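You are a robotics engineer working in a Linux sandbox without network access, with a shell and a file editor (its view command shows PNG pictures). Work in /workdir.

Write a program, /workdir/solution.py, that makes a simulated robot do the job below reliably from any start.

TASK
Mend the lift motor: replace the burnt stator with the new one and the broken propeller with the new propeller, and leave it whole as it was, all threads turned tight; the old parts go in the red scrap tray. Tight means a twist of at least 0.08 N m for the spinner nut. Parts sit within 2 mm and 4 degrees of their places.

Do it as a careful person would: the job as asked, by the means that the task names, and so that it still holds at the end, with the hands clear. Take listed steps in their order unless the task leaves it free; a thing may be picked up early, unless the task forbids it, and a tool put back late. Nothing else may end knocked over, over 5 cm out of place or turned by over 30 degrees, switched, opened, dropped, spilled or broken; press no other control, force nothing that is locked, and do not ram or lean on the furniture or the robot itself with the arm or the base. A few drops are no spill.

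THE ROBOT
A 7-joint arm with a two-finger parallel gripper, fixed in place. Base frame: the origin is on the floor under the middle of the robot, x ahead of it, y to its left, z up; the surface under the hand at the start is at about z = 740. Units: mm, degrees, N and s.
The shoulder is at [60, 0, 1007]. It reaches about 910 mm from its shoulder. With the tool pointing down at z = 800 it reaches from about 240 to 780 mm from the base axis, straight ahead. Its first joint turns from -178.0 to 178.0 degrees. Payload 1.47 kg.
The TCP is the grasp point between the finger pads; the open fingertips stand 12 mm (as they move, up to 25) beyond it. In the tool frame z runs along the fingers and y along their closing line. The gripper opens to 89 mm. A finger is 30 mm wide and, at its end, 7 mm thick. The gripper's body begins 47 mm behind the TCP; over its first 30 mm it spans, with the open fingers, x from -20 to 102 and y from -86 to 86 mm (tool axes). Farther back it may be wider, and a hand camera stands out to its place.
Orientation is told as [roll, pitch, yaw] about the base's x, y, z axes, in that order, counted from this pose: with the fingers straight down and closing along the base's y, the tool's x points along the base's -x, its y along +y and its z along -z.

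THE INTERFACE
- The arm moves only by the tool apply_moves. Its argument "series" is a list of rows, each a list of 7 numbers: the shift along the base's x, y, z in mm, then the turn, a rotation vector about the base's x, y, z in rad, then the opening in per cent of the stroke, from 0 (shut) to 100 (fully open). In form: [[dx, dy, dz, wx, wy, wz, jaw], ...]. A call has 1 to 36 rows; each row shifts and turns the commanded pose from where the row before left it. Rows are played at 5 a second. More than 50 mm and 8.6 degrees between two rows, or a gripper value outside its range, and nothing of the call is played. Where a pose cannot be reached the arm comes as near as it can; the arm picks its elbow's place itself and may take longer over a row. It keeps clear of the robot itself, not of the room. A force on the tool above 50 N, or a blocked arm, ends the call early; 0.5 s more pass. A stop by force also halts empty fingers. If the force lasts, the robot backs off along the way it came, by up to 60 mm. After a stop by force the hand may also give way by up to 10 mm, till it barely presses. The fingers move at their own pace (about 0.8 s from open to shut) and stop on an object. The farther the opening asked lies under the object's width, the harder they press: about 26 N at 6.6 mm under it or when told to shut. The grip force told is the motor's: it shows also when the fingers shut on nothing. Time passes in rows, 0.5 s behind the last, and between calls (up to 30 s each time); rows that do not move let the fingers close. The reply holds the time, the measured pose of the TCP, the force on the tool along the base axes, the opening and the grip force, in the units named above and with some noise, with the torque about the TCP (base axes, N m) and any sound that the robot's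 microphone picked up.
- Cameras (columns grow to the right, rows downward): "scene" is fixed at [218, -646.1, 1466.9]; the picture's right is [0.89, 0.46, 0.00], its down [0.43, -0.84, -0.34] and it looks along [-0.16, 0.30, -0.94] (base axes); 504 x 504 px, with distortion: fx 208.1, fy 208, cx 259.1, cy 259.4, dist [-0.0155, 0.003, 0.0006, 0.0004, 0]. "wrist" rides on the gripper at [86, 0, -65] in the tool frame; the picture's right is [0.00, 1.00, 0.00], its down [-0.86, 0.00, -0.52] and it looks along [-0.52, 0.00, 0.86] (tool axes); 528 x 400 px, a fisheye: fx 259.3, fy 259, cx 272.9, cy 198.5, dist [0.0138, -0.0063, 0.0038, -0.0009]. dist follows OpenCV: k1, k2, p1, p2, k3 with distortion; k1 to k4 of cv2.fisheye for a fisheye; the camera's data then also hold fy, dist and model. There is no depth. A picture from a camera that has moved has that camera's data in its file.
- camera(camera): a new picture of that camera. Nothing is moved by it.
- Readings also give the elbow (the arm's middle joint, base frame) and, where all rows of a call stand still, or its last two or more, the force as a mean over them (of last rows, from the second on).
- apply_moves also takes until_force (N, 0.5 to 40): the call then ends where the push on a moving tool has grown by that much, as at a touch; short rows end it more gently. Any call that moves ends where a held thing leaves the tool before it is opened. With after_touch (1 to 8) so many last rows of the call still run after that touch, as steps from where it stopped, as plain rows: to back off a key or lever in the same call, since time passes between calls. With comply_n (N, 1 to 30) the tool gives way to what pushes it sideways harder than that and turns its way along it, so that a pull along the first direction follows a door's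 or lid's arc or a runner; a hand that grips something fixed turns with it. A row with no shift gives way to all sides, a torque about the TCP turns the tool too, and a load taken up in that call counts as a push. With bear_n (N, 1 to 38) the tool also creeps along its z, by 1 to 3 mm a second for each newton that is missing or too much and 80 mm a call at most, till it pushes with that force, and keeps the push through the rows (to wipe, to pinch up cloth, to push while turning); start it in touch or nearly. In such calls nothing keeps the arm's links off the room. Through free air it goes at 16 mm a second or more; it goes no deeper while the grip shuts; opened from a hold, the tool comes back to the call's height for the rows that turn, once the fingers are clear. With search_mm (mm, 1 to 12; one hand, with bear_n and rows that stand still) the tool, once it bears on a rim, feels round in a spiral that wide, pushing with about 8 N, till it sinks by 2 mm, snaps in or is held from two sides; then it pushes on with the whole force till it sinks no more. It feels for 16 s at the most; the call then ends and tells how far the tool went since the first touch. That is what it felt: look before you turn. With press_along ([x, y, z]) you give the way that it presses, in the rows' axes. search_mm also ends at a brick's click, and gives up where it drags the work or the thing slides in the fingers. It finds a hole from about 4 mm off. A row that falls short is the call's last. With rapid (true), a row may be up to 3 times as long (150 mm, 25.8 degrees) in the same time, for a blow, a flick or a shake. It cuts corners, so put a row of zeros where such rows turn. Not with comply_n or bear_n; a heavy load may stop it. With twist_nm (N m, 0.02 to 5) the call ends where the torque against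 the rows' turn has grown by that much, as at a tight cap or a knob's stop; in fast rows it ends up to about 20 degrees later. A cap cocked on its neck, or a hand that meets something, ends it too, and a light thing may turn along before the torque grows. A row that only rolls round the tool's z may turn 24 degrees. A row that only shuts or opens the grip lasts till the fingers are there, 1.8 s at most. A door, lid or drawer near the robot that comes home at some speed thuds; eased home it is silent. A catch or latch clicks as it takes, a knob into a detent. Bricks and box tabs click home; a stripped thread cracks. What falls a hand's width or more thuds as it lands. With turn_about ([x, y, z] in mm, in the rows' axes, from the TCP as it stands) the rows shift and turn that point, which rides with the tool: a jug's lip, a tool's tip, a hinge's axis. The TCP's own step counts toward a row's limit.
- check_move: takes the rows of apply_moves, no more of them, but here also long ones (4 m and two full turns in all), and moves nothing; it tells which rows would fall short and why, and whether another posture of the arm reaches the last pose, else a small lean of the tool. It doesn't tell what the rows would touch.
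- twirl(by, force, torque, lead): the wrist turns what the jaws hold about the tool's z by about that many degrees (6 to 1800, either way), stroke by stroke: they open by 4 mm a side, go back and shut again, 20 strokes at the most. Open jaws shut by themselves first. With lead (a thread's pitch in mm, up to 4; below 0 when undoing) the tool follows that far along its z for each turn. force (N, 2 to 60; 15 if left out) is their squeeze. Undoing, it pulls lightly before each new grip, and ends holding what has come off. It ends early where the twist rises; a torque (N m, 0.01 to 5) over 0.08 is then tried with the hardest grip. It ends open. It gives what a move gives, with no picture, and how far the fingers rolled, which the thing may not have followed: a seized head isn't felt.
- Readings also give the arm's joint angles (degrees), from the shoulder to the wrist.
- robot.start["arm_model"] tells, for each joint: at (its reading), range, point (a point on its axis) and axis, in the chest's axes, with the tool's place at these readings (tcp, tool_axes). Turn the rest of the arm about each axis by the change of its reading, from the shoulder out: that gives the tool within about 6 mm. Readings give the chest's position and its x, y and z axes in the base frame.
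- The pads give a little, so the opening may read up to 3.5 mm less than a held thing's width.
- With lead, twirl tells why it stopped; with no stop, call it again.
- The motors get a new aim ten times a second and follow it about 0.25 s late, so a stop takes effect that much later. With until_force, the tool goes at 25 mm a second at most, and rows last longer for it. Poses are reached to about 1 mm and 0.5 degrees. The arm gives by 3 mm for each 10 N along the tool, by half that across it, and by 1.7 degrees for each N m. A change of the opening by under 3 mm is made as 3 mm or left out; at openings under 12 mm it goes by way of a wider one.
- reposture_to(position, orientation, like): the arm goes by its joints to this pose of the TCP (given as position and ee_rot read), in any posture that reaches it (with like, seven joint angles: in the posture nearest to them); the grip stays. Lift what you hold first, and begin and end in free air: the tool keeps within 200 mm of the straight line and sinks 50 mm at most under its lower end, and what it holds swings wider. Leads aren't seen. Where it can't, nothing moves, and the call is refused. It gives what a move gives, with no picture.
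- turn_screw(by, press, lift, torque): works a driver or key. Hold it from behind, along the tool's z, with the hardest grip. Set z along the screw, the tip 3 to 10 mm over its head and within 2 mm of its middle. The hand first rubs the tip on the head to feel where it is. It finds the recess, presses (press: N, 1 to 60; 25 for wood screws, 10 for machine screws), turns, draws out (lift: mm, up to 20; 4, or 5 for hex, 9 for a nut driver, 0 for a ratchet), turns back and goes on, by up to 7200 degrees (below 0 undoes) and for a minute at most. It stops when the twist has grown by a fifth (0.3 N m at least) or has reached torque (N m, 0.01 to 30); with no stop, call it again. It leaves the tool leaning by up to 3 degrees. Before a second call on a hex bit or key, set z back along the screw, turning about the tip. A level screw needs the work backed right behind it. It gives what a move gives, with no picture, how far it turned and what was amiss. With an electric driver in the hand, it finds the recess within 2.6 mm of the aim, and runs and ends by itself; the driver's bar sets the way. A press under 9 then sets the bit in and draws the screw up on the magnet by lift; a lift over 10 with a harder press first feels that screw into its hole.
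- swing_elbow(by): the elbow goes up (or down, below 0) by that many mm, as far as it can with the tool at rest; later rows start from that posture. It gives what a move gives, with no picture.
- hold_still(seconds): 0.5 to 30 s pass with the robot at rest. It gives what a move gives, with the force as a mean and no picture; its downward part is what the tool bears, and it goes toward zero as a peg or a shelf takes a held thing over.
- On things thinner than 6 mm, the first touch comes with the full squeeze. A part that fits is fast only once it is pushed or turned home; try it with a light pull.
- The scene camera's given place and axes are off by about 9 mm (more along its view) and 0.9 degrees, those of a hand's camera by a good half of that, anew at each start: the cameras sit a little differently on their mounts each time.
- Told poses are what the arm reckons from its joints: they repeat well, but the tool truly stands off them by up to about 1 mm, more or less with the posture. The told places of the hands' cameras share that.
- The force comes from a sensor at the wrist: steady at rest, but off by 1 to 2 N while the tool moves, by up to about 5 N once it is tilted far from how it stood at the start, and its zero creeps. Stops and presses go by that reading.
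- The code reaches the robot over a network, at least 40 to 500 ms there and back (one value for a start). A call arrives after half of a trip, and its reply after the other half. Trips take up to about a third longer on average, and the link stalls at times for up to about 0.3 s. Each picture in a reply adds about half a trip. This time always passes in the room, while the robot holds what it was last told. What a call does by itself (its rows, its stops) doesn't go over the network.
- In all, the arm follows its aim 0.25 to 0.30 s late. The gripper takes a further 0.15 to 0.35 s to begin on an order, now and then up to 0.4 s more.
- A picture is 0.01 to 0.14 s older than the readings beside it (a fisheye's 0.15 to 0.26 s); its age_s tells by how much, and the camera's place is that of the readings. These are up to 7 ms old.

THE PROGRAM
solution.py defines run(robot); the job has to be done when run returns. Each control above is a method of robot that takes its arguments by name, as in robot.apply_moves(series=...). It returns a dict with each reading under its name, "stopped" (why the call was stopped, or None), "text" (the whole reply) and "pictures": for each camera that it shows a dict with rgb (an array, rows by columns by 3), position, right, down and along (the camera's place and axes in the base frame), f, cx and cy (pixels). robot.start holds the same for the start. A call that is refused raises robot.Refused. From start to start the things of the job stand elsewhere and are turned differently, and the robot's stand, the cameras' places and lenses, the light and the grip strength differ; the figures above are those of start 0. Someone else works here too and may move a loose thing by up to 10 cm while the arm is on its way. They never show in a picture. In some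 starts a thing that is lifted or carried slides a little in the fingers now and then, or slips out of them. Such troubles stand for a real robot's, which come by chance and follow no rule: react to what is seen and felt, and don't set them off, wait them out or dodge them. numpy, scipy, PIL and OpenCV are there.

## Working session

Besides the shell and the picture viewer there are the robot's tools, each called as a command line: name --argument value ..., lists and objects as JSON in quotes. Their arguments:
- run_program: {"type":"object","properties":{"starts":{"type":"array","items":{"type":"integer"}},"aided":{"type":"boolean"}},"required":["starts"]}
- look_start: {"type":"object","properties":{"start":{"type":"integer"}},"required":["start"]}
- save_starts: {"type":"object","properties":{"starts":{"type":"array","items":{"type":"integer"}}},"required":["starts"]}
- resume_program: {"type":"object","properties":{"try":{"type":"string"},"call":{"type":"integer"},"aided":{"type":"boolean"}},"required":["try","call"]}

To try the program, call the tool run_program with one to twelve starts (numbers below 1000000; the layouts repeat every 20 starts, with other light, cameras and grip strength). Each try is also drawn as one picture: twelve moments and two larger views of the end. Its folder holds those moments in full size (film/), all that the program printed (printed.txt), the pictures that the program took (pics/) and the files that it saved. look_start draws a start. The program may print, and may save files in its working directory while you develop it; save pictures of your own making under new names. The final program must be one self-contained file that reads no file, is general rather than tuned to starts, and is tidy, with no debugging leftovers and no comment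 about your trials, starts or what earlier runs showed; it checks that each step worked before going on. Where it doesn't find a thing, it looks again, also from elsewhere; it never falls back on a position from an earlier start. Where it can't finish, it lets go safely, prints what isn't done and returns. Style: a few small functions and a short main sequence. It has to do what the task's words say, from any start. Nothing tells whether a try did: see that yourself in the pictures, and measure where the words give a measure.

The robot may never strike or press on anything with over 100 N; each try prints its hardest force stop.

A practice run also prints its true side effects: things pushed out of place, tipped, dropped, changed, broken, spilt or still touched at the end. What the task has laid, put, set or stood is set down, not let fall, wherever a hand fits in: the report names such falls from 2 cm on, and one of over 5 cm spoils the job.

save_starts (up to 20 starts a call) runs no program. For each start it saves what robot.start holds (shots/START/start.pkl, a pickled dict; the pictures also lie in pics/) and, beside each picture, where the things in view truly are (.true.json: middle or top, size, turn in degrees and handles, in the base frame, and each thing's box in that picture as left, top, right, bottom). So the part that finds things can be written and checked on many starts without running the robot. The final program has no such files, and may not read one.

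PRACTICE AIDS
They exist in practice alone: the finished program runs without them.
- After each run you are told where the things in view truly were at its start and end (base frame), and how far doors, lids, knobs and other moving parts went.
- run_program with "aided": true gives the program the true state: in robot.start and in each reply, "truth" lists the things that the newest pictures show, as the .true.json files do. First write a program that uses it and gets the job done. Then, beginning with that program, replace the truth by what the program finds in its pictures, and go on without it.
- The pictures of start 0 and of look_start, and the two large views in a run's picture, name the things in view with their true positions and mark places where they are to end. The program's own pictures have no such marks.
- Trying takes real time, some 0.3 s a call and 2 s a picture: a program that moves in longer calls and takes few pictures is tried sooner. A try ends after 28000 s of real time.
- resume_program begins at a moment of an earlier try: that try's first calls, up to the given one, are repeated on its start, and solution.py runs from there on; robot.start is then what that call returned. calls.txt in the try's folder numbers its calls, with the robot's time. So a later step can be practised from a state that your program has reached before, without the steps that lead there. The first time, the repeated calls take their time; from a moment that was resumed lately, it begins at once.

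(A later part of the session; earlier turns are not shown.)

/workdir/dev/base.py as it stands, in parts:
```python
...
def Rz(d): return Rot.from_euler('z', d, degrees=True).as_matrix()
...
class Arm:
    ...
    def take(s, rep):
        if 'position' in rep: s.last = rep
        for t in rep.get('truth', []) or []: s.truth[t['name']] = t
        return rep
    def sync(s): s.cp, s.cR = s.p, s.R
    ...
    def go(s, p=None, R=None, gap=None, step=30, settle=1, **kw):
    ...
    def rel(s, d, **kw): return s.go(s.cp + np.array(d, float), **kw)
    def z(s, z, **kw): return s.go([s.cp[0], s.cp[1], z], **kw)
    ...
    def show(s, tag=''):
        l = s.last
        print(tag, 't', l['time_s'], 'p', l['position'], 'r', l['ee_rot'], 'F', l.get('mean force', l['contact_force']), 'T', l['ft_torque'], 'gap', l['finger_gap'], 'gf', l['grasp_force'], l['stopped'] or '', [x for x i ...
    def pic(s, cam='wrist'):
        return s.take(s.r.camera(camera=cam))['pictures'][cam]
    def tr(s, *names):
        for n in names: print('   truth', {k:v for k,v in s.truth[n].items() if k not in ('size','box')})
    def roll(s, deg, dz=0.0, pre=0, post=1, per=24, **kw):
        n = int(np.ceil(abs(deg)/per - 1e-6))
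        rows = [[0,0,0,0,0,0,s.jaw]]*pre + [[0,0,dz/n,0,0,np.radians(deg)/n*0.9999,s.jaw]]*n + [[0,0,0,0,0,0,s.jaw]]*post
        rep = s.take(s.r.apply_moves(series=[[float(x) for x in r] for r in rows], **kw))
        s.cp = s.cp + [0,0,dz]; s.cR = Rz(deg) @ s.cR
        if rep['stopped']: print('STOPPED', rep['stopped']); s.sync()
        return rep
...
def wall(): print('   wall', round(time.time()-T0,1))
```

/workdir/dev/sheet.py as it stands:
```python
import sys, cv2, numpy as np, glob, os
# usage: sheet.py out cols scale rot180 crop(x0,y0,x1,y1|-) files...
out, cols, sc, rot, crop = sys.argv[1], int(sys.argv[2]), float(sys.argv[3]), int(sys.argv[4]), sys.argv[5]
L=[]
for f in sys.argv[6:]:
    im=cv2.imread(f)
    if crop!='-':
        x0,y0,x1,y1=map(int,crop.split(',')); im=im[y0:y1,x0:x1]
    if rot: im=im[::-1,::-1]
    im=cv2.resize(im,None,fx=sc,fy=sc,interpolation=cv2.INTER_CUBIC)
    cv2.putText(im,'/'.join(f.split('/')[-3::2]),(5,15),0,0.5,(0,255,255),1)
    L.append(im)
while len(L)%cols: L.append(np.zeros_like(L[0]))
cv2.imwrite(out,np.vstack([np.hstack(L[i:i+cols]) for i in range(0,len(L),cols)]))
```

resume_program --try "004_start6" --call 32 --aided true

```text
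start 6: the program ran to its end; ended at 90 s after 14 calls; force stops 0; side effects: lift nut is still touched; picture: runs/007_start6/film.png
truly, at the start (base frame, mm): new stator middle [611.0, -386.0, 756.0], turned -90.0 degrees; new propeller middle [610.0, -291.0, 766.0], turned 135.0 degrees; propeller collar middle [436.0, -401.0, 816.0], turned -135.0 degrees; motor bell middle [436.0, -401.0, 802.0], turned -135.0 degrees; spinner nut middle [436.0, -401.0, 833.0], turned -135.0 degrees; burnt stator middle [436.0, -401.0, 785.0], turned -135.0 degrees; broken propeller middle [445.0, -389.0, 806.0], turned -127.0 degrees; lift scrap top [314.0, -573.0, 753.0], turned -135.0 degrees; motor test block middle [436.0, -401.0, 771.0], turned -135.0 degrees; red scrap tray middle [314.0, -573.0, 761.0], turned -135.0 degrees; blue project board middle [461.0, -426.0, 756.0], turned -135.0 degrees
truly, at the end (base frame, mm): new stator middle [611.0, -386.0, 756.0], turned -90.0 degrees; new propeller middle [610.0, -291.0, 766.0], turned 135.0 degrees; propeller collar middle [437.0, -400.0, 832.0], turned -8.0 degrees; motor bell middle [437.0, -400.0, 818.0], turned -15.0 degrees; spinner nut middle [437.0, -400.0, 850.0], turned -134.0 degrees; burnt stator middle [436.0, -401.0, 785.0], turned -135.0 degrees; broken propeller middle [422.0, -400.0, 822.0], turned 0.0 degrees; lift scrap top [314.0, -573.0, 753.0], turned -135.0 degrees; motor test block middle [436.0, -401.0, 771.0], turned -135.0 degrees; blue project board middle [461.0, -426.0, 756.0], turned -135.0 degrees; red scrap tray middle [314.0, -573.0, 761.0], turned -135.0 degrees; lift motor leaflet middle [656.0, -599.0, 873.0], turned -137.0 degrees
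 t 67.7 p [435.5, -400.3, 847.0] r [0.2, 0.0, -14.9] F [0.0, 0.1, 0.4] T [-0.02, -0.01, 0.0] gap 30.0 gf 0.0  []
   wall 3.7
grip t 69.3 p [435.3, -401.1, 847.2] r [0.1, 0.0, -15.0] F [0.08, -1.17, 0.3] T [-0.09, 0.03, -0.05] gap 20.4 gf 27.2  []
turned t 72.9 p [435.8, -400.7, 848.0] r [0.2, 0.0, -75.2] F [-0.35, -0.02, 0.36] T [-0.01, 0.01, 0.0] gap 20.0 gf 27.6  []
[-83.9, 29.4, 42.0, 106.7, -24.1, 53.0, -135.6]
pull t 74.1 p [435.8, -400.7, 848.1] r [0.2, 0.0, -75.3] F [1.09, -0.96, -2.87] T [-0.04, 0.0, 0.0] gap 20.0 gf 27.7  []
   wall 30.0
grip t 80.8 p [435.4, -401.1, 848.7] r [0.0, 0.0, -15.1] F [0.34, -0.32, 0.33] T [0.0, 0.04, 0.0] gap 20.8 gf 28.0  []
turned t 84.4 p [435.9, -400.5, 849.4] r [0.1, 0.2, -74.9] F [-0.26, 0.24, 0.29] T [0.01, 0.05, 0.02] gap 20.8 gf 27.8  []
[-83.6, 29.3, 41.8, 106.4, -23.7, 53.5, -136.1]
pull t 85.6 p [435.9, -400.5, 849.4] r [0.1, 0.2, -75.0] F [0.85, -0.42, -1.49] T [0.01, 0.05, 0.02] gap 20.8 gf 27.5  []
   wall 66.5
   truth {'name': 'spinner nut', 'centre': [436.0, -401.0, 834.0], 'yaw': 106.0, 'tilt': 0, 'foot_top_z': [822.0, 847.0]}
   wall 68.0
lifted t 87.1 p [435.4, -400.2, 866.6] r [0.1, 0.2, -75.0] F [0.2, 0.0, -0.8] T [0.01, 0.01, 0.0] gap 20.8 gf 27.6  ['heard: pop']
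   wall 84.6
```

```bash
cd /workdir; cat runs/007*/printed.txt
```

```text
 t 67.7 p [435.5, -400.3, 847.0] r [0.2, 0.0, -14.9] F [0.0, 0.1, 0.4] T [-0.02, -0.01, 0.0] gap 30.0 gf 0.0  []
   wall 3.7
grip t 69.3 p [435.3, -401.1, 847.2] r [0.1, 0.0, -15.0] F [0.08, -1.17, 0.3] T [-0.09, 0.03, -0.05] gap 20.4 gf 27.2  []
turned t 72.9 p [435.8, -400.7, 848.0] r [0.2, 0.0, -75.2] F [-0.35, -0.02, 0.36] T [-0.01, 0.01, 0.0] gap 20.0 gf 27.6  []
[-83.9, 29.4, 42.0, 106.7, -24.1, 53.0, -135.6]
pull t 74.1 p [435.8, -400.7, 848.1] r [0.2, 0.0, -75.3] F [1.09, -0.96, -2.87] T [-0.04, 0.0, 0.0] gap 20.0 gf 27.7  []
   wall 30.0
grip t 80.8 p [435.4, -401.1, 848.7] r [0.0, 0.0, -15.1] F [0.34, -0.32, 0.33] T [0.0, 0.04, 0.0] gap 20.8 gf 28.0  []
turned t 84.4 p [435.9, -400.5, 849.4] r [0.1, 0.2, -74.9] F [-0.26, 0.24, 0.29] T [0.01, 0.05, 0.02] gap 20.8 gf 27.8  []
[-83.6, 29.3, 41.8, 106.4, -23.7, 53.5, -136.1]
pull t 85.6 p [435.9, -400.5, 849.4] r [0.1, 0.2, -75.0] F [0.85, -0.42, -1.49] T [0.01, 0.05, 0.02] gap 20.8 gf 27.5  []
   wall 66.5
   truth {'name': 'spinner nut', 'centre': [436.0, -401.0, 834.0], 'yaw': 106.0, 'tilt': 0, 'foot_top_z': [822.0, 847.0]}
   wall 68.0
lifted t 87.1 p [435.4, -400.2, 866.6] r [0.1, 0.2, -75.0] F [0.2, 0.0, -0.8] T [0.01, 0.01, 0.0] gap 20.8 gf 27.6  ['heard: pop']
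   wall 84.6
```

```bash
cd /workdir; cat >> dev/base.py <<'E'
def play(a, rows, **kw):
    rows = np.array(rows, float)
    rep = a.take(a.r.apply_moves(series=[[*map(float, r[:6]), float(min(100, r[6]/0.889))] for r in rows], **kw))
    a.cp = a.cp + rows[:, :3].sum(0); a.gap = rows[-1, 6]
    for r in rows: a.cR = Rot.from_rotvec(r[3:6]).as_matrix() @ a.cR
    if rep['stopped']: print('STOPPED', rep['stopped']); a.sync()
    return rep
def still(g, n=1): return [[0,0,0,0,0,0,g]]*n
def spin(n, g, dz=0): return [[0,0,dz/abs(n),0,0,np.sign(n)*np.radians(23.99),g]]*abs(n)
def up(dz, g, n=1): return [[0,0,dz/n,0,0,0,g]]*n
E
cat > dev/e6.py <<'E'
def run(robot):
    a = Arm(robot)
    m = np.array([436.0,-401.0]); yaw=-45; H = Rz(yaw+90); B = Rz(yaw)
    a.go([*m, 847], Rz(yaw+36), gap=28); a.show(); wall()
    for k in range(12):
        pre = [] if k == 0 else up(-2, 0) + still(28) + spin(-12, 28)
        play(a, pre + still(0) + spin(12, 0, 0.8) + up(2, 0) + still(0, 3))
        a.show('stroke %d' % k); print('     lag', np.round(a.cp - a.p, 1), a.last['joint angles']); wall()
        if a.last['mean force'][2] > -0.7: break
    a.pic(); a.tr('spinner nut', 'motor bell'); wall()
    a.rel([0,0,10], step=1, until_force=2.5, settle=0); a.show('lifted'); wall()
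    a.pic(); a.tr('spinner nut', 'motor bell'); wall()
E
cat dev/base.py dev/e6.py > solution.py
```

```text
(no output)
```

resume_program --try "004_start6" --call 32 --aided true

```text
start 6: the program ran to its end; ended at 131 s after 12 calls; force stops 0; side effects: lift nut is still touched; picture: runs/008_start6/film.png
truly, at the start (base frame, mm): new stator middle [611.0, -386.0, 756.0], turned -90.0 degrees; new propeller middle [610.0, -291.0, 766.0], turned 135.0 degrees; propeller collar middle [436.0, -401.0, 816.0], turned -135.0 degrees; motor bell middle [436.0, -401.0, 802.0], turned -135.0 degrees; spinner nut middle [436.0, -401.0, 833.0], turned -135.0 degrees; burnt stator middle [436.0, -401.0, 785.0], turned -135.0 degrees; broken propeller middle [445.0, -389.0, 806.0], turned -127.0 degrees; lift scrap top [314.0, -573.0, 753.0], turned -135.0 degrees; motor test block middle [436.0, -401.0, 771.0], turned -135.0 degrees; red scrap tray middle [314.0, -573.0, 761.0], turned -135.0 degrees; blue project board middle [461.0, -426.0, 756.0], turned -135.0 degrees
truly, at the end (base frame, mm): new stator middle [611.0, -386.0, 756.0], turned -90.0 degrees; new propeller middle [610.0, -291.0, 766.0], turned 135.0 degrees; propeller collar middle [436.0, -401.0, 816.0], turned -135.0 degrees; motor bell middle [436.0, -401.0, 802.0], turned -135.0 degrees; spinner nut middle [436.0, -400.0, 851.0], turned 2.0 degrees; burnt stator middle [436.0, -401.0, 785.0], turned -135.0 degrees; broken propeller middle [445.0, -389.0, 806.0], turned -127.0 degrees; lift scrap top [314.0, -573.0, 753.0], turned -135.0 degrees; motor test block middle [436.0, -401.0, 771.0], turned -135.0 degrees; blue project board middle [461.0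, -426.0, 756.0], turned -135.0 degrees; red scrap tray middle [314.0, -573.0, 761.0], turned -135.0 degrees; lift motor leaflet middle [656.0, -599.0, 873.0], turned -137.0 degrees
 t 67.5 p [436.5, -401.3, 846.8] r [0.2, -0.1, -9.1] F [0.4, 0.2, 0.2] T [-0.03, 0.05, 0.01] gap 28.0 gf 0.0  []
   wall 2.6
stroke 0 t 71.9 p [436.2, -401.4, 847.7] r [0.0, -0.2, -81.2] F [0.82, -0.98, -4.79] T [-0.04, 0.02, 0.0] gap 20.8 gf 27.6  []
     lag [-0.2  0.4  2.1] [-83.2, 29.2, 41.2, 106.6, -23.8, 52.9, -129.7]
   wall 18.1
stroke 1 t 80.1 p [435.9, -401.7, 849.3] r [0.0, -0.2, -81.2] F [0.84, -1.05, -4.78] T [-0.06, 0.0, 0.02] gap 20.0 gf 28.4  []
     lag [0.1 0.7 1.3] [-82.3, 28.7, 40.2, 106.6, -22.9, 52.9, -130.3]
   wall 46.5
stroke 2 t 88.2 p [435.9, -401.3, 850.3] r [-0.1, 0.1, -81.2] F [1.32, -0.73, -4.61] T [0.0, 0.01, 0.02] gap 20.8 gf 28.0  []
     lag [0.1 0.3 1.1] [-81.9, 28.6, 39.8, 106.2, -22.4, 53.4, -130.7]
   wall 75.5
stroke 3 t 96.4 p [435.9, -401.4, 851.4] r [-0.1, 0.2, -81.1] F [1.14, -0.7, -4.54] T [-0.02, 0.0, 0.0] gap 20.4 gf 27.7  []
     lag [0.1 0.4 0.8] [-82.1, 28.6, 40.0, 106.1, -22.4, 53.7, -130.8]
   wall 102.8
stroke 4 t 104.4 p [436.1, -401.2, 852.5] r [-0.1, -0.1, -81.0] F [0.87, -0.99, -4.6] T [-0.02, 0.03, 0.03] gap 20.0 gf 28.0  []
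     lag [-0.1  0.2  0.5] [-82.4, 28.4, 40.4, 106.4, -22.7, 53.4, -130.6]
   wall 129.6
stroke 5 t 112.8 p [436.3, -401.9, 854.1] r [-0.1, -0.2, -81.1] F [1.28, -3.49, -4.62] T [-0.02, 0.06, 0.0] gap 20.8 gf 27.8  []
     lag [-0.3  0.9 -0.3] [-81.9, 28.1, 39.7, 106.2, -22.2, 53.5, -130.9]
   wall 156.7
stroke 6 t 120.6 p [436.0, -401.4, 854.9] r [0.0, -0.1, -81.2] F [1.08, -0.77, -4.82] T [-0.01, 0.05, 0.02] gap 19.6 gf 27.9  []
     lag [ 0.   0.4 -0.3] [-81.8, 27.8, 39.6, 106.4, -21.8, 53.5, -131.0]
   wall 182.3
stroke 7 t 128.6 p [436.6, -401.7, 858.7] r [-0.1, 0.0, -81.3] F [0.11, -0.25, -0.04] T [0.04, 0.01, 0.01] gap 20.8 gf 27.7  []
     lag [-0.6  0.7 -3.3] [-81.2, 27.4, 39.0, 105.9, -21.1, 54.0, -131.4]
   wall 206.1
   truth {'name': 'spinner nut', 'centre': [437.0, -401.0, 842.0], 'yaw': 2.0, 'tilt': 0, 'foot_top_z': [829.0, 854.0]}
   truth {'name': 'motor bell', 'centre': [436.0, -401.0, 802.0], 'yaw': -135.0, 'tilt': 0, 'foot_top_z': [776.0, 828.0]}
   wall 208.4
lifted t 131.3 p [436.0, -401.4, 868.1] r [-0.1, -0.1, -81.3] F [0.3, -0.2, -0.1] T [0.04, 0.03, 0.0] gap 20.8 gf 27.3  []
   wall 213.5
   truth {'name': 'spinner nut', 'centre': [436.0, -400.0, 851.0], 'yaw': 2.0, 'tilt': 0, 'foot_top_z': [838.0, 864.0]}
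   truth {'name': 'motor bell', 'centre': [436.0, -401.0, 802.0], 'yaw': -135.0, 'tilt': 0, 'foot_top_z': [776.0, 828.0]}
   wall 215.1
```

```bash
cd /workdir; cat runs/008*/printed.txt | head -20; cat runs/008*/calls.txt | tail -20
```

```text
 t 67.5 p [436.5, -401.3, 846.8] r [0.2, -0.1, -9.1] F [0.4, 0.2, 0.2] T [-0.03, 0.05, 0.01] gap 28.0 gf 0.0  []
   wall 2.6
stroke 0 t 71.9 p [436.2, -401.4, 847.7] r [0.0, -0.2, -81.2] F [0.82, -0.98, -4.79] T [-0.04, 0.02, 0.0] gap 20.8 gf 27.6  []
     lag [-0.2  0.4  2.1] [-83.2, 29.2, 41.2, 106.6, -23.8, 52.9, -129.7]
   wall 18.1
stroke 1 t 80.1 p [435.9, -401.7, 849.3] r [0.0, -0.2, -81.2] F [0.84, -1.05, -4.78] T [-0.06, 0.0, 0.02] gap 20.0 gf 28.4  []
     lag [0.1 0.7 1.3] [-82.3, 28.7, 40.2, 106.6, -22.9, 52.9, -130.3]
   wall 46.5
stroke 2 t 88.2 p [435.9, -401.3, 850.3] r [-0.1, 0.1, -81.2] F [1.32, -0.73, -4.61] T [0.0, 0.01, 0.02] gap 20.8 gf 28.0  []
     lag [0.1 0.3 1.1] [-81.9, 28.6, 39.8, 106.2, -22.4, 53.4, -130.7]
   wall 75.5
stroke 3 t 96.4 p [435.9, -401.4, 851.4] r [-0.1, 0.2, -81.1] F [1.14, -0.7, -4.54] T [-0.02, 0.0, 0.0] gap 20.4 gf 27.7  []
     lag [0.1 0.4 0.8] [-82.1, 28.6, 40.0, 106.1, -22.4, 53.7, -130.8]
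   wall 102.8
stroke 4 t 104.4 p [436.1, -401.2, 852.5] r [-0.1, -0.1, -81.0] F [0.87, -0.99, -4.6] T [-0.02, 0.03, 0.03] gap 20.0 gf 28.0  []
     lag [-0.1  0.2  0.5] [-82.4, 28.4, 40.4, 106.4, -22.7, 53.4, -130.6]
   wall 129.6
stroke 5 t 112.8 p [436.3, -401.9, 854.1] r [-0.1, -0.2, -81.1] F [1.28, -3.49, -4.62] T [-0.02, 0.06, 0.0] gap 20.8 gf 27.8  []
     lag [-0.3  0.9 -0.3] [-81.9, 28.1, 39.7, 106.2, -22.2, 53.5, -130.9]
   wall 156.7
25 54.3 s hold_still
26 56.1 s apply_moves
27 59.0 s apply_moves
28 60.1 s hold_still
29 61.7 s apply_moves
30 63.3 s apply_moves
31 65.1 s apply_moves
32 65.2 s camera
33 67.5 s apply_moves
34 71.9 s apply_moves
35 80.1 s apply_moves
36 88.2 s apply_moves
37 96.4 s apply_moves
38 104.4 s apply_moves
39 112.8 s apply_moves
40 120.6 s apply_moves
41 128.6 s apply_moves
42 128.7 s camera
43 131.3 s apply_moves
44 131.4 s camera
```

```bash
cd /workdir; cat >> dev/base.py <<'E'
def seg(a, pts):
    """pts: list of (p, R, gap, step) -> rows"""
    rows = []; cp, cR = a.cp, a.cR
    for p, R, g, step in pts:
        p = np.array(p, float); d = p - cp; w = Rot.from_matrix(R @ cR.T).as_rotvec()
        n = int(max(1, np.ceil(np.linalg.norm(d)/step), np.ceil(np.degrees(np.linalg.norm(w))/8.5)))
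        rows += [[*(d/n), *(w/n), g]]*n; cp, cR = p, R
    return rows
def path(a, pts, settle=1, **kw):
    rows = seg(a, pts) + still(pts[-1][2], settle)
    while rows:
        rep = play(a, rows[:36], **kw); rows = rows[36:]
        if rep['stopped']: break
    return rep
def setdown(a, z, gap, tag):
    a.z(z-3, step=2, until_force=2.5, settle=0); a.show('down '+tag); print('    expected', z); a.sync()
    play(a, still(gap)); a.show('open')
E
cat > dev/e7.py <<'E'
def run(robot):
    a = Arm(robot)
    m = np.array([436.0,-401.0]); yaw=-45; H = Rz(yaw+90); B = Rz(yaw)
    at = lambda u, v: m + (B @ [u, v, 0])[:2]
    a.roll(-144, post=0); a.roll(-90, post=0); a.go(R=H); a.pic(); wall()
    pn, pc, pb = at(90,-105), at(25,-105), at(-45,-105)
    path(a, [([*pn, 868], H, 0, 40), ([*pn, 786], H, 0, 30)], settle=0)
    setdown(a, 779, 36, 'nut'); a.pic(); a.tr('spinner nut'); wall()
    path(a, [([*pn, 820], H, 36, 30)]); a.pic()
    path(a, [([*pn, 875], H, 36, 30), ([*m, 875], H, 36, 40)]); a.pic()
    path(a, [([*m, 838.6], H, 36, 15)]); a.show(); a.pic()
    play(a, still(0, 3)); a.show('collar'); a.pic()
    a.rel([0,0,6], step=1); a.show('up'); a.rel([0,0,24], step=8); a.show('up'); a.pic(); a.tr('propeller collar', 'motor bell', 'broken propeller')
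    path(a, [([*pc, 868], H, 0, 40), ([*pc, 782], H, 0, 30)], settle=0)
    setdown(a, 775.6, 36, 'collar'); a.pic(); a.tr('propeller collar'); wall()
    path(a, [([*pc, 820], H, 36, 30)]); a.pic()
    HP = Rz(yaw+98)
    path(a, [([*pc, 875], H, 36, 30), ([*m, 875], HP, 36, 40)]); a.pic()
    path(a, [([*m, 827.8], HP, 36, 15)]); a.show(); a.pic()
    play(a, still(0, 3)); a.show('prop'); a.pic()
    a.rel([0,0,6], step=1); a.show('up'); a.rel([0,0,36], step=8); a.show('up'); a.pic(); a.tr('motor bell', 'broken propeller')
    HT = Rz(yaw+180); pt = at(50,-233)
    path(a, [([*pt, 870], HT, 0, 40), ([*pt, 787], HT, 0, 30)], settle=0)
    setdown(a, 779.8, 36, 'prop'); a.pic(); a.tr('broken propeller'); wall()
    path(a, [([*pt, 875], HT, 36, 30), ([*m, 875], H, 64, 40)]); a.pic()
    path(a, [([*m, 807], H, 64, 20)]); a.show(); a.pic()
    play(a, still(0, 3)); a.show('bell'); a.pic()
    for i in range(5):
        a.rel([0,0,2], step=1, settle=2); a.show('up')
    a.rel([0,0,40], step=8); a.show('up'); a.pic(); a.tr('motor bell', 'burnt stator')
    path(a, [([*pb, 857], H, 0, 40), ([*pb, 800], H, 0, 30)], settle=0)
    setdown(a, 777, 64, 'bell'); a.pic(); a.tr('motor bell'); wall()
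    path(a, [([*pb, 850], H, 64, 30)]); a.pic()
    path(a, [([*m, 850], H, 56, 40)]); a.pic()
    path(a, [([*m, 804.2], H, 56, 20)]); a.show(); a.pic()
    play(a, still(0, 3)); a.show('stator'); a.pic()
    for i in range(5):
        a.rel([0,0,2], step=1, settle=2); a.show('up')
    a.rel([0,0,36], step=8); a.show('up'); a.pic(); a.tr('burnt stator')
    ps = at(35,-186)
    path(a, [([*at(35,0), 865], H, 0, 40), ([*ps, 865], H, 0, 40), ([*ps, 786], H, 0, 30)], settle=0)
    setdown(a, 779.2, 56, 'stator'); a.pic(); a.tr('burnt stator'); wall()
    path(a, [([*ps, 875], H, 56, 30)]); a.pic()
    path(a, [([*m, 875], H, 56, 40)]); a.pic()
    path(a, [([*m, 830], H, 56, 40)]); a.pic()
E
cat dev/base.py dev/e7.py > solution.py
```

```text
(no output)
```

resume_program --try "008_start6" --call 44 --aided true

```text
start 6: the program ran to its end; ended at 224 s after 80 calls; force stops 0; side effects: none; picture: runs/009_start6/film.png
truly, at the start (base frame, mm): new stator middle [611.0, -386.0, 756.0], turned -90.0 degrees; new propeller middle [610.0, -291.0, 766.0], turned 135.0 degrees; propeller collar middle [436.0, -401.0, 816.0], turned -135.0 degrees; motor bell middle [436.0, -401.0, 802.0], turned -135.0 degrees; spinner nut middle [436.0, -401.0, 833.0], turned -135.0 degrees; burnt stator middle [436.0, -401.0, 785.0], turned -135.0 degrees; broken propeller middle [445.0, -389.0, 806.0], turned -127.0 degrees; lift scrap top [314.0, -573.0, 753.0], turned -135.0 degrees; motor test block middle [436.0, -401.0, 771.0], turned -135.0 degrees; red scrap tray middle [314.0, -573.0, 761.0], turned -135.0 degrees; blue project board middle [461.0, -426.0, 756.0], turned -135.0 degrees
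truly, at the end (base frame, mm): new stator middle [611.0, -386.0, 756.0], turned -90.0 degrees; new propeller middle [610.0, -291.0, 766.0], turned 135.0 degrees; propeller collar middle [380.0, -493.0, 753.0], turned -135.0 degrees; motor bell middle [330.0, -443.0, 775.0], turned -135.0 degrees; spinner nut middle [425.0, -540.0, 761.0], turned 128.0 degrees; burnt stator middle [329.0, -558.0, 760.0], turned -141.0 degrees; broken propeller middle [295.0, -591.0, 758.0], turned -45.0 degrees; lift scrap top [313.0, -574.0, 753.0], turned -135.0 degrees; motor test block middle [436.0, -401.0, 771.0], turned -135.0 degrees; blue project board middle [461.0, -426.0, 756.0], turned -135.0 degrees; red scrap tray middle [313.0, -574.0, 761.0], turned -135.0 degrees; lift motor leaflet middle [656.0, -599.0, 873.0], turned -137.0 degrees; landing pad middle [137.0, -722.0, 764.0], its own corners [[139.0, -731.0, 741.0], [147.0, -606.0, 750.0], [165.0, -677.0, 830.0], [130.0, -875.0, 741.0]], 19% lying open
OPPED stopped in row 12: the force on the tool changed by as much as was asked; the commanded pose now lies on the row's line, as far along as the tool got
down bell t 196.3 p [329.9, -443.1, 779.3] r [-0.1, -0.1, 45.1] F [0.5, -0.6, 0.4] T [0.04, 0.03, 0.01] gap 48.0 gf 28.3 stopped in row 12: the force on the tool changed by as much as was asked; the commanded pose now lies on the row's line, as far along as the tool got []
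    expected 777
open t 197.7 p [329.9, -443.1, 779.2] r [-0.1, -0.1, 45.1] F [0.15, -0.38, 0.36] T [0.03, 0.0, 0.02] gap 64.0 gf 0.1  []
   truth {'name': 'motor bell', 'centre': [330.0, -443.0, 775.0], 'yaw': -135.0, 'tilt': 0, 'foot_top_z': [749.0, 800.0]}
   wall 340.5
 t 202.3 p [436.2, -400.1, 804.1] r [-0.1, -0.1, 45.1] F [0.2, -0.2, 0.3] T [0.04, 0.02, 0.01] gap 56.0 gf 0.1  []
stator t 204.2 p [436.2, -400.2, 804.3] r [-0.2, -0.1, 45.1] F [0.1, -0.18, 0.36] T [0.02, 0.01, 0.01] gap 40.0 gf 27.6  []
up t 205.7 p [436.7, -400.1, 806.3] r [-0.2, -0.1, 45.1] F [0.2, -0.35, -0.5] T [0.03, 0.01, 0.01] gap 40.0 gf 27.9  []
up t 207.1 p [436.3, -400.1, 808.1] r [-0.1, -0.1, 45.1] F [0.03, -0.11, -0.68] T [0.0, 0.01, 0.0] gap 40.0 gf 27.2  []
up t 208.5 p [436.3, -400.1, 809.6] r [-0.1, -0.1, 45.1] F [0.11, -0.24, -0.78] T [0.06, -0.02, 0.0] gap 40.0 gf 27.5  []
up t 209.9 p [436.4, -400.2, 811.3] r [-0.1, -0.1, 45.1] F [0.11, -0.25, -0.75] T [0.03, 0.0, 0.02] gap 40.0 gf 27.3  []
up t 211.3 p [436.6, -400.2, 814.5] r [-0.1, -0.1, 45.1] F [0.01, -0.43, -0.75] T [0.08, -0.01, 0.02] gap 40.0 gf 27.6  []
up t 213.1 p [436.1, -401.1, 850.1] r [-0.2, -0.1, 45.1] F [0.0, -0.3, -0.7] T [0.04, 0.0, 0.0] gap 40.0 gf 28.0  []
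   truth {'name': 'burnt stator', 'centre': [436.0, -402.0, 831.0], 'yaw': -135.0, 'tilt': 1, 'foot_top_z': [824.0, 838.0]}
STOPPED stopped in row 5: the force on the tool changed by as much as was asked; the commanded pose now lies on the row's line, as far along as the tool got
down stator t 217.2 p [329.0, -557.3, 779.9] r [-0.2, -0.1, 45.1] F [0.1, -0.6, 0.8] T [0.07, 0.0, 0.02] gap 39.6 gf 26.8 stopped in row 5: the force on the tool changed by as much as was asked; the commanded pose now lies on the row's line, as far along as the tool got []
    expected 779.2
open t 218.6 p [329.0, -557.2, 779.9] r [-0.2, -0.1, 45.1] F [0.07, -0.46, 0.53] T [0.07, 0.02, 0.02] gap 56.0 gf 0.1  []
   truth {'name': 'burnt stator', 'centre': [329.0, -558.0, 760.0], 'yaw': -141.0, 'tilt': 0, 'foot_top_z': [753.0, 767.0]}
   wall 394.9
```

```bash
cd /workdir; cat runs/009*/printed.txt | cut -c1-230 | sed "s/the force on the tool changed by as much as was asked; the commanded pose now lies on the row's line, as far along as the tool got//"; ls runs/009*/pics/*wrist.png | xargs -n1 basename | tr '\n' ' '
```

```text
   wall 200.8
STOPPED stopped in row 5: 
down nut t 139.6 p [425.3, -539.6, 778.5] r [-0.1, 0.0, 45.3] F [0.4, -0.3, 0.6] T [0.06, 0.05, 0.02] gap 20.8 gf 27.5 stopped in row 5: the force on the tool changed by as much as was asked; the commanded pose now lies on the row
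    expected 779
open t 140.8 p [425.2, -539.6, 778.4] r [-0.1, 0.0, 45.3] F [0.25, -0.25, 0.49] T [0.03, 0.04, 0.02] gap 36.0 gf 0.1  []
   truth {'name': 'spinner nut', 'centre': [425.0, -540.0, 761.0], 'yaw': 128.0, 'tilt': 0, 'foot_top_z': [749.0, 774.0]}
   wall 212.2
 t 145.7 p [436.3, -400.0, 838.4] r [0.3, 0.1, 45.0] F [0.1, -0.3, 0.1] T [0.05, 0.0, 0.01] gap 36.0 gf 0.0  []
collar t 147.6 p [436.3, -400.0, 838.4] r [0.3, 0.1, 45.0] F [0.1, -0.24, 0.14] T [0.05, -0.02, 0.01] gap 22.0 gf 27.7  []
up t 149.7 p [436.5, -399.9, 844.8] r [0.3, 0.1, 45.0] F [0.2, -0.3, 0.1] T [0.05, 0.01, 0.01] gap 22.0 gf 28.1  []
up t 151.1 p [436.5, -400.2, 869.2] r [0.3, 0.1, 45.0] F [0.3, -0.3, 0.0] T [0.05, 0.03, 0.0] gap 22.0 gf 27.8  []
   truth {'name': 'propeller collar', 'centre': [436.0, -401.0, 847.0], 'yaw': -135.0, 'tilt': 0, 'foot_top_z': [843.0, 851.0]}
   truth {'name': 'motor bell', 'centre': [436.0, -401.0, 802.0], 'yaw': -135.0, 'tilt': 0, 'foot_top_z': [776.0, 828.0]}
   truth {'name': 'broken propeller', 'centre': [445.0, -389.0, 806.0], 'yaw': -127.0, 'tilt': 0, 'foot_top_z': [801.0, 812.0]}
STOPPED stopped in row 5: 
down collar t 155.7 p [380.4, -492.5, 775.4] r [0.3, 0.1, 45.0] F [0.2, -0.5, 0.4] T [0.11, 0.03, 0.01] gap 22.0 gf 28.1 stopped in row 5: the force on the tool changed by as much as was asked; the commanded pose now lies on the r
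    expected 775.6
open t 158.0 p [379.9, -491.7, 774.4] r [0.3, 0.1, 45.0] F [0.28, -0.51, 0.23] T [0.06, 0.0, 0.01] gap 36.0 gf 0.0  []
   truth {'name': 'propeller collar', 'centre': [380.0, -493.0, 753.0], 'yaw': -135.0, 'tilt': 0, 'foot_top_z': [749.0, 757.0]}
   wall 253.6
 t 163.1 p [435.2, -400.4, 826.4] r [-0.1, 0.1, 52.9] F [0.0, -0.3, 0.0] T [0.06, 0.0, 0.01] gap 36.0 gf 0.0  []
prop t 165.0 p [435.5, -400.9, 827.1] r [-0.2, 0.1, 52.9] F [0.79, -0.74, 0.43] T [0.0, -0.03, 0.01] gap 22.0 gf 27.7  []
up t 167.1 p [435.4, -400.9, 833.2] r [-0.1, 0.1, 52.9] F [0.2, -0.2, 0.1] T [0.04, -0.01, 0.01] gap 22.0 gf 28.1  []
up t 168.8 p [435.0, -400.7, 868.9] r [-0.1, 0.1, 52.9] F [0.0, -0.1, -0.2] T [0.02, 0.0, 0.01] gap 22.0 gf 27.7  []
   truth {'name': 'motor bell', 'centre': [436.0, -401.0, 802.0], 'yaw': -135.0, 'tilt': 0, 'foot_top_z': [776.0, 828.0]}
   truth {'name': 'broken propeller', 'centre': [445.0, -388.0, 848.0], 'yaw': -127.0, 'tilt': 0, 'foot_top_z': [842.0, 854.0]}
STOPPED stopped in row 6: 
down prop t 174.3 p [306.7, -601.2, 779.3] r [0.0, 0.2, 134.8] F [0.0, -0.1, 0.7] T [0.05, 0.01, 0.02] gap 22.0 gf 28.0 stopped in row 6: the force on the tool changed by as much as was asked; the commanded pose now lies on the ro
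    expected 779.8
open t 175.4 p [306.5, -600.2, 779.1] r [0.0, 0.2, 134.8] F [0.68, 0.02, 0.22] T [0.06, 0.04, 0.01] gap 35.6 gf 0.1  []
   truth {'name': 'broken propeller', 'centre': [295.0, -590.0, 758.0], 'yaw': -45.0, 'tilt': 0, 'foot_top_z': [753.0, 764.0]}
   wall 291.5
 t 181.1 p [435.8, -400.2, 806.6] r [0.0, -0.1, 45.1] F [-0.2, -0.3, 0.6] T [0.05, -0.04, 0.0] gap 64.0 gf 0.1  []
bell t 182.8 p [436.2, -400.6, 806.9] r [-0.1, -0.1, 45.1] F [0.15, -0.38, 0.46] T [0.03, 0.0, 0.0] gap 48.0 gf 27.1  []
up t 184.2 p [436.2, -400.6, 807.0] r [-0.1, -0.1, 45.1] F [1.27, -1.59, -4.09] T [0.02, -0.04, 0.01] gap 48.0 gf 27.1  []
up t 185.6 p [436.8, -401.0, 811.0] r [-0.2, -0.1, 45.1] F [-0.75, 0.69, -0.17] T [0.05, -0.01, 0.0] gap 48.0 gf 27.4  ['heard: pop']
up t 187.0 p [436.4, -400.4, 812.0] r [-0.1, -0.1, 45.1] F [0.01, -0.01, -0.55] T [0.01, 0.0, 0.0] gap 48.0 gf 27.6  []
up t 188.4 p [436.2, -400.5, 813.9] r [-0.1, -0.1, 45.1] F [0.3, -0.12, -0.67] T [0.04, 0.02, 0.0] gap 48.0 gf 27.6  []
up t 189.8 p [436.2, -400.2, 816.7] r [-0.1, -0.1, 45.1] F [0.27, -0.2, -1.01] T [0.0, 0.0, 0.0] gap 48.0 gf 27.6  []
up t 191.6 p [435.9, -400.5, 857.1] r [-0.1, -0.1, 45.1] F [0.2, -0.3, -0.7] T [0.05, 0.01, 0.01] gap 48.0 gf 27.1  []
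   truth {'name': 'motor bell', 'centre': [436.0, -401.0, 852.0], 'yaw': -135.0, 'tilt': 0, 'foot_top_z': [827.0, 878.0]}
   truth {'name': 'burnt stator', 'centre': [436.0, -401.0, 785.0], 'yaw': -135.0, 'tilt': 0, 'foot_top_z': [778.0, 792.0]}
STOPPED stopped in row 12: 
down bell t 196.3 p [329.9, -443.1, 779.3] r [-0.1, -0.1, 45.1] F [0.5, -0.6, 0.4] T [0.04, 0.03, 0.01] gap 48.0 gf 28.3 stopped in row 12: the force on the tool changed by as much as was asked; the commanded pose now lies on the 
    expected 777
open t 197.7 p [329.9, -443.1, 779.2] r [-0.1, -0.1, 45.1] F [0.15, -0.38, 0.36] T [0.03, 0.0, 0.02] gap 64.0 gf 0.1  []
   truth {'name': 'motor bell', 'centre': [330.0, -443.0, 775.0], 'yaw': -135.0, 'tilt': 0, 'foot_top_z': [749.0, 800.0]}
   wall 340.5
 t 202.3 p [436.2, -400.1, 804.1] r [-0.1, -0.1, 45.1] F [0.2, -0.2, 0.3] T [0.04, 0.02, 0.01] gap 56.0 gf 0.1  []
stator t 204.2 p [436.2, -400.2, 804.3] r [-0.2, -0.1, 45.1] F [0.1, -0.18, 0.36] T [0.02, 0.01, 0.01] gap 40.0 gf 27.6  []
up t 205.7 p [436.7, -400.1, 806.3] r [-0.2, -0.1, 45.1] F [0.2, -0.35, -0.5] T [0.03, 0.01, 0.01] gap 40.0 gf 27.9  []
up t 207.1 p [436.3, -400.1, 808.1] r [-0.1, -0.1, 45.1] F [0.03, -0.11, -0.68] T [0.0, 0.01, 0.0] gap 40.0 gf 27.2  []
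up t 208.5 p [436.3, -400.1, 809.6] r [-0.1, -0.1, 45.1] F [0.11, -0.24, -0.78] T [0.06, -0.02, 0.0] gap 40.0 gf 27.5  []
up t 209.9 p [436.4, -400.2, 811.3] r [-0.1, -0.1, 45.1] F [0.11, -0.25, -0.75] T [0.03, 0.0, 0.02] gap 40.0 gf 27.3  []
up t 211.3 p [436.6, -400.2, 814.5] r [-0.1, -0.1, 45.1] F [0.01, -0.43, -0.75] T [0.08, -0.01, 0.02] gap 40.0 gf 27.6  []
up t 213.1 p [436.1, -401.1, 850.1] r [-0.2, -0.1, 45.1] F [0.0, -0.3, -0.7] T [0.04, 0.0, 0.0] gap 40.0 gf 28.0  []
   truth {'name': 'burnt stator', 'centre': [436.0, -402.0, 831.0], 'yaw': -135.0, 'tilt': 1, 'foot_top_z': [824.0, 838.0]}
STOPPED stopped in row 5: 
down stator t 217.2 p [329.0, -557.3, 779.9] r [-0.2, -0.1, 45.1] F [0.1, -0.6, 0.8] T [0.07, 0.0, 0.02] gap 39.6 gf 26.8 stopped in row 5: the force on the tool changed by as much as was asked; the commanded pose now lies on the 
    expected 779.2
open t 218.6 p [329.0, -557.2, 779.9] r [-0.2, -0.1, 45.1] F [0.07, -0.46, 0.53] T [0.07, 0.02, 0.02] gap 56.0 gf 0.1  []
   truth {'name': 'burnt stator', 'centre': [329.0, -558.0, 760.0], 'yaw': -141.0, 'tilt': 0, 'foot_top_z': [753.0, 767.0]}
   wall 394.9
065_wrist.png 070_wrist.png 074_wrist.png 076_wrist.png 079_wrist.png 081_wrist.png 083_wrist.png 086_wrist.png 091_wrist.png 093_wrist.png 095_wrist.png 098_wrist.png 100_wrist.png 103_wrist.png 108_wrist.png 110_wrist.png 112_wrist.png 115_wrist.png 122_wrist.png 127_wrist.png 129_wrist.png 131_wrist.png 133_wrist.png 136_wrist.png 143_wrist.png 148_wrist.png 150_wrist.png 152_wrist.png 154_wrist.png 
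```

```bash
cd /workdir; P=runs/009_start6/pics; L=""; for n in 065 076 079 081 086 093 095 098 103 110 112 115 122 129 131 133 136 143 152 154; do L="$L $P/${n}_wrist.png"; done; python3 dev/sheet.py view/b.png 5 2 1 175,110,375,330 $L
```

```text
(no output)
```

View /workdir/view/b.png

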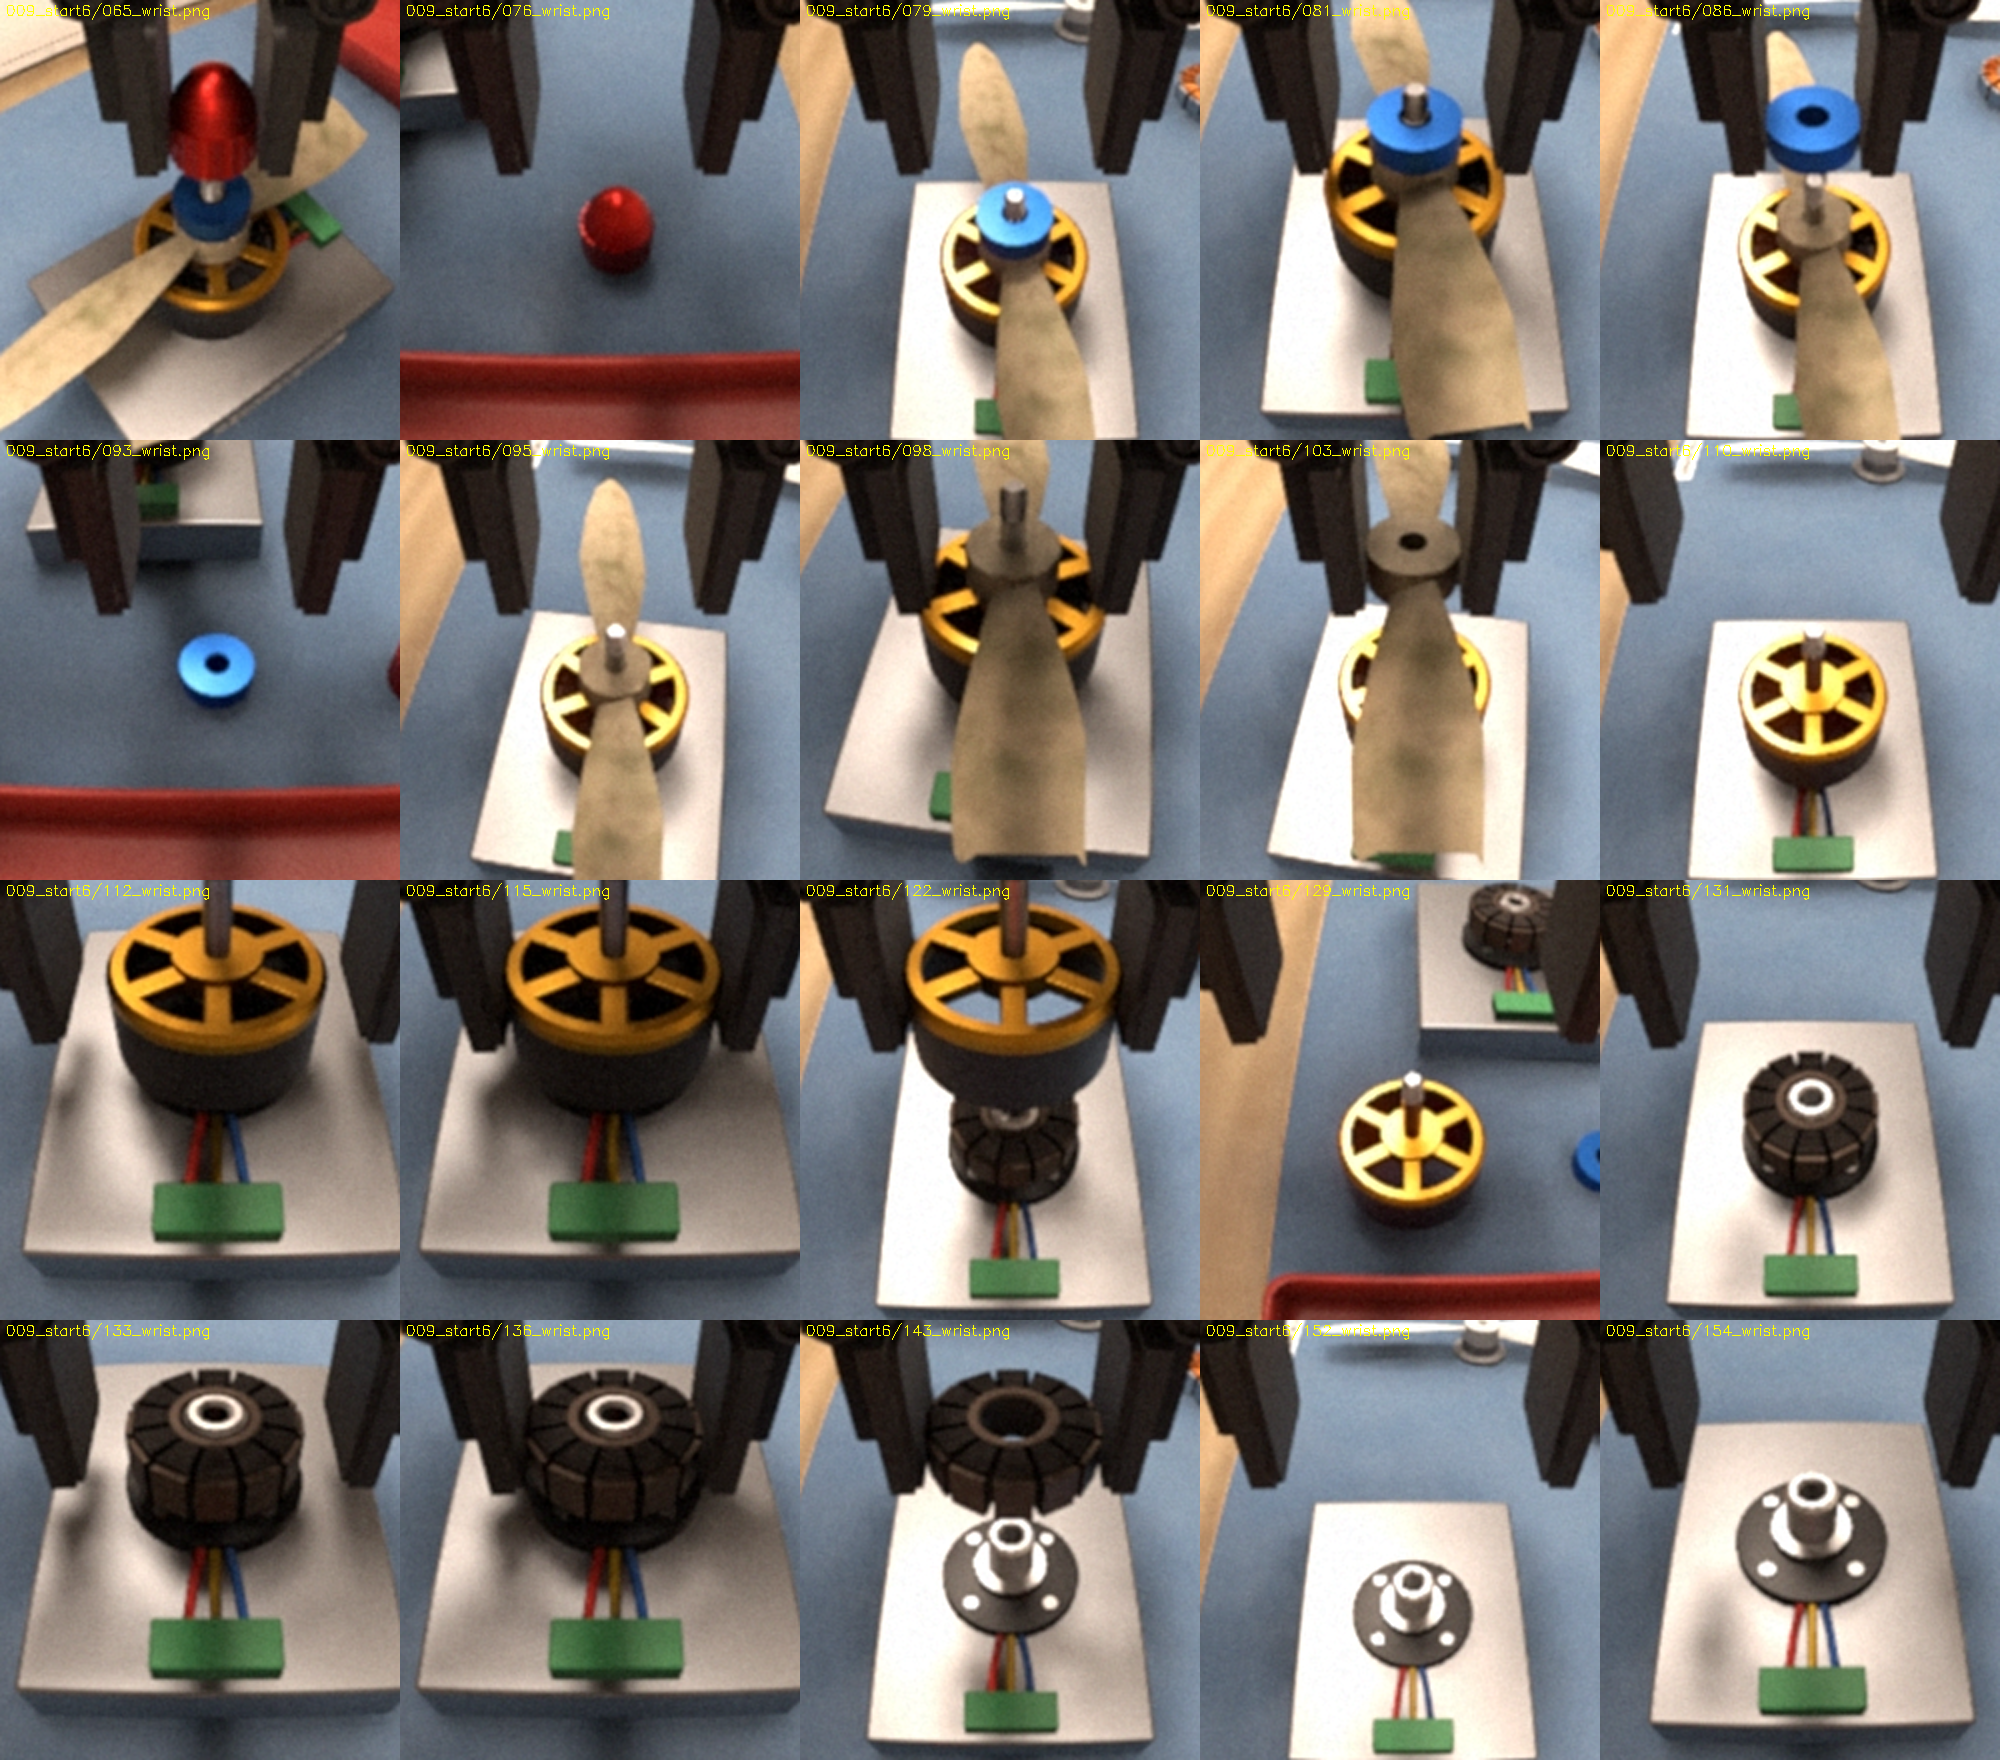

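```bash
cd /workdir; tail -1 runs/009*/calls.txt; cat >> dev/base.py <<'E'
def exact(a, p, tol=0.35, tries=4):
    p = np.array(p, float)
    for i in range(tries):
        e = p - a.p
        if np.linalg.norm(e[:2]) < tol: break
        a.rel([e[0]*0.8, e[1]*0.8, 0], settle=0)
def probe(a, m, ztouch, zseat, offs, H, tag):
    for o in offs:
        xy = m + (H @ [o[0], o[1], 0])[:2]
        a.go([*xy, ztouch+3], settle=0); exact(a, [*xy, 0])
        o2 = H.T @ (a.p - [*m, 0])
        a.z(zseat-3, step=2, until_force=3, settle=0); a.show('%s off %s' % (tag, np.round(o2[:2],1))); print('    expected', ztouch, zseat)
        if a.p[2] < zseat + 2: break
        a.rel([0,0,3], settle=0)
    a.sync()
E
sed -i "s/print('STOPPED', rep\['stopped'\])/print('STOPPED', rep['stopped'][:60])/; s/l\['stopped'\] or ''/(l['stopped'] or '')[:17]/" dev/base.py
cat > dev/e8.py <<'E'
def run(robot):
    a = Arm(robot)
    m = np.array([436.1,-400.8]); yaw=-45; H = Rz(yaw+90); B = Rz(yaw)
    at = lambda u, v: m + (B @ [u, v, 0])[:2]
    pn, pc, pb = np.array([425.2,-539.6]), np.array([380.2,-492.8]), np.array([329.9,-443.1])
    s = np.array([611.0,-386.0]); HS = Rz(yaw+105)
    path(a, [([*m, 860], H, 56, 30), ([*s, 860], HS, 56, 40), ([*s, 830], HS, 56, 40)]); a.pic()
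    path(a, [([*s, 775.2], HS, 56, 20)]); a.pic()
    play(a, still(0, 3)); a.show('stator'); a.pic()
    path(a, [([*s, 850], HS, 0, 30), ([*m, 850], H, 0, 40)]); a.pic(); a.tr('new stator')
    probe(a, m, 819.2, 804.2, [(2,0),(1.3,0),(0.6,0),(0,0)], H, 'stator'); a.pic()
    play(a, still(56)); a.show('open'); a.pic(); a.tr('new stator'); wall()
    path(a, [([*m, 850], H, 64, 30)]); a.pic()
    path(a, [([*pb, 850], H, 64, 40), ([*pb, 779.5], H, 64, 20)]); a.show()
    play(a, still(0, 3)); a.show('bell'); a.pic()
    path(a, [([*pb, 840], H, 0, 30), ([*m, 840], H, 0, 40)]); a.pic(); a.tr('motor bell')
    probe(a, m, 824, 807, [(2,0),(1.3,0),(0.6,0),(0,0)], H, 'bell'); a.pic(); a.tr('motor bell')
    a.rel([0,0,-3], step=1, until_force=8, settle=0); a.show('press'); a.sync()
    play(a, still(64)); a.show('open'); a.pic(); a.tr('motor bell'); wall()
    q = np.array([609.5,-291.2]); HQ = Rz(yaw+180); HP = Rz(yaw+98)
    path(a, [([*m, 875], H, 64, 30), ([*q, 875], HQ, 36, 40), ([*q, 830], HQ, 36, 40)]); a.pic()
    path(a, [([*q, 787.6], HQ, 36, 20)]); a.show(); a.pic()
    play(a, still(0, 3)); a.show('prop'); a.pic()
    a.rel([0,0,6], step=1); a.show('up')
    path(a, [([*q, 870], HQ, 0, 20), ([*m, 870], HP, 0, 40)]); a.pic(); a.tr('new propeller')
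    probe(a, m, 854.6, 827.6, [(2,0),(1.3,0),(0.6,0),(0,0)], HP, 'prop'); a.pic()
    play(a, still(36)); a.show('open'); a.pic(); a.tr('new propeller'); wall()
    path(a, [([*m, 875], HP, 36, 30)]); a.pic()
    path(a, [([*pc, 875], H, 36, 40), ([*pc, 775.6], H, 36, 20)]); a.show()
    play(a, still(0, 3)); a.show('collar'); a.pic()
    path(a, [([*pc, 870], H, 0, 30), ([*m, 870], H, 0, 40)]); a.pic(); a.tr('propeller collar')
    probe(a, m, 854.6, 838.6, [(2,0),(1.3,0),(0.6,0),(0,0)], H, 'collar'); a.pic()
    play(a, still(36)); a.show('open'); a.pic(); a.tr('propeller collar'); wall()
    path(a, [([*m, 875], H, 36, 30)]); a.pic()
    path(a, [([*pn, 875], H, 36, 40), ([*pn, 776], H, 36, 20)]); a.show()
    play(a, still(0, 3)); a.show('nut'); a.pic()
    path(a, [([*pn, 870], H, 0, 30), ([*m, 870], H, 0, 40)]); a.pic(); a.tr('spinner nut')
E
cat dev/base.py dev/e8.py > solution.py
```

```text
124 223.6 s camera
```

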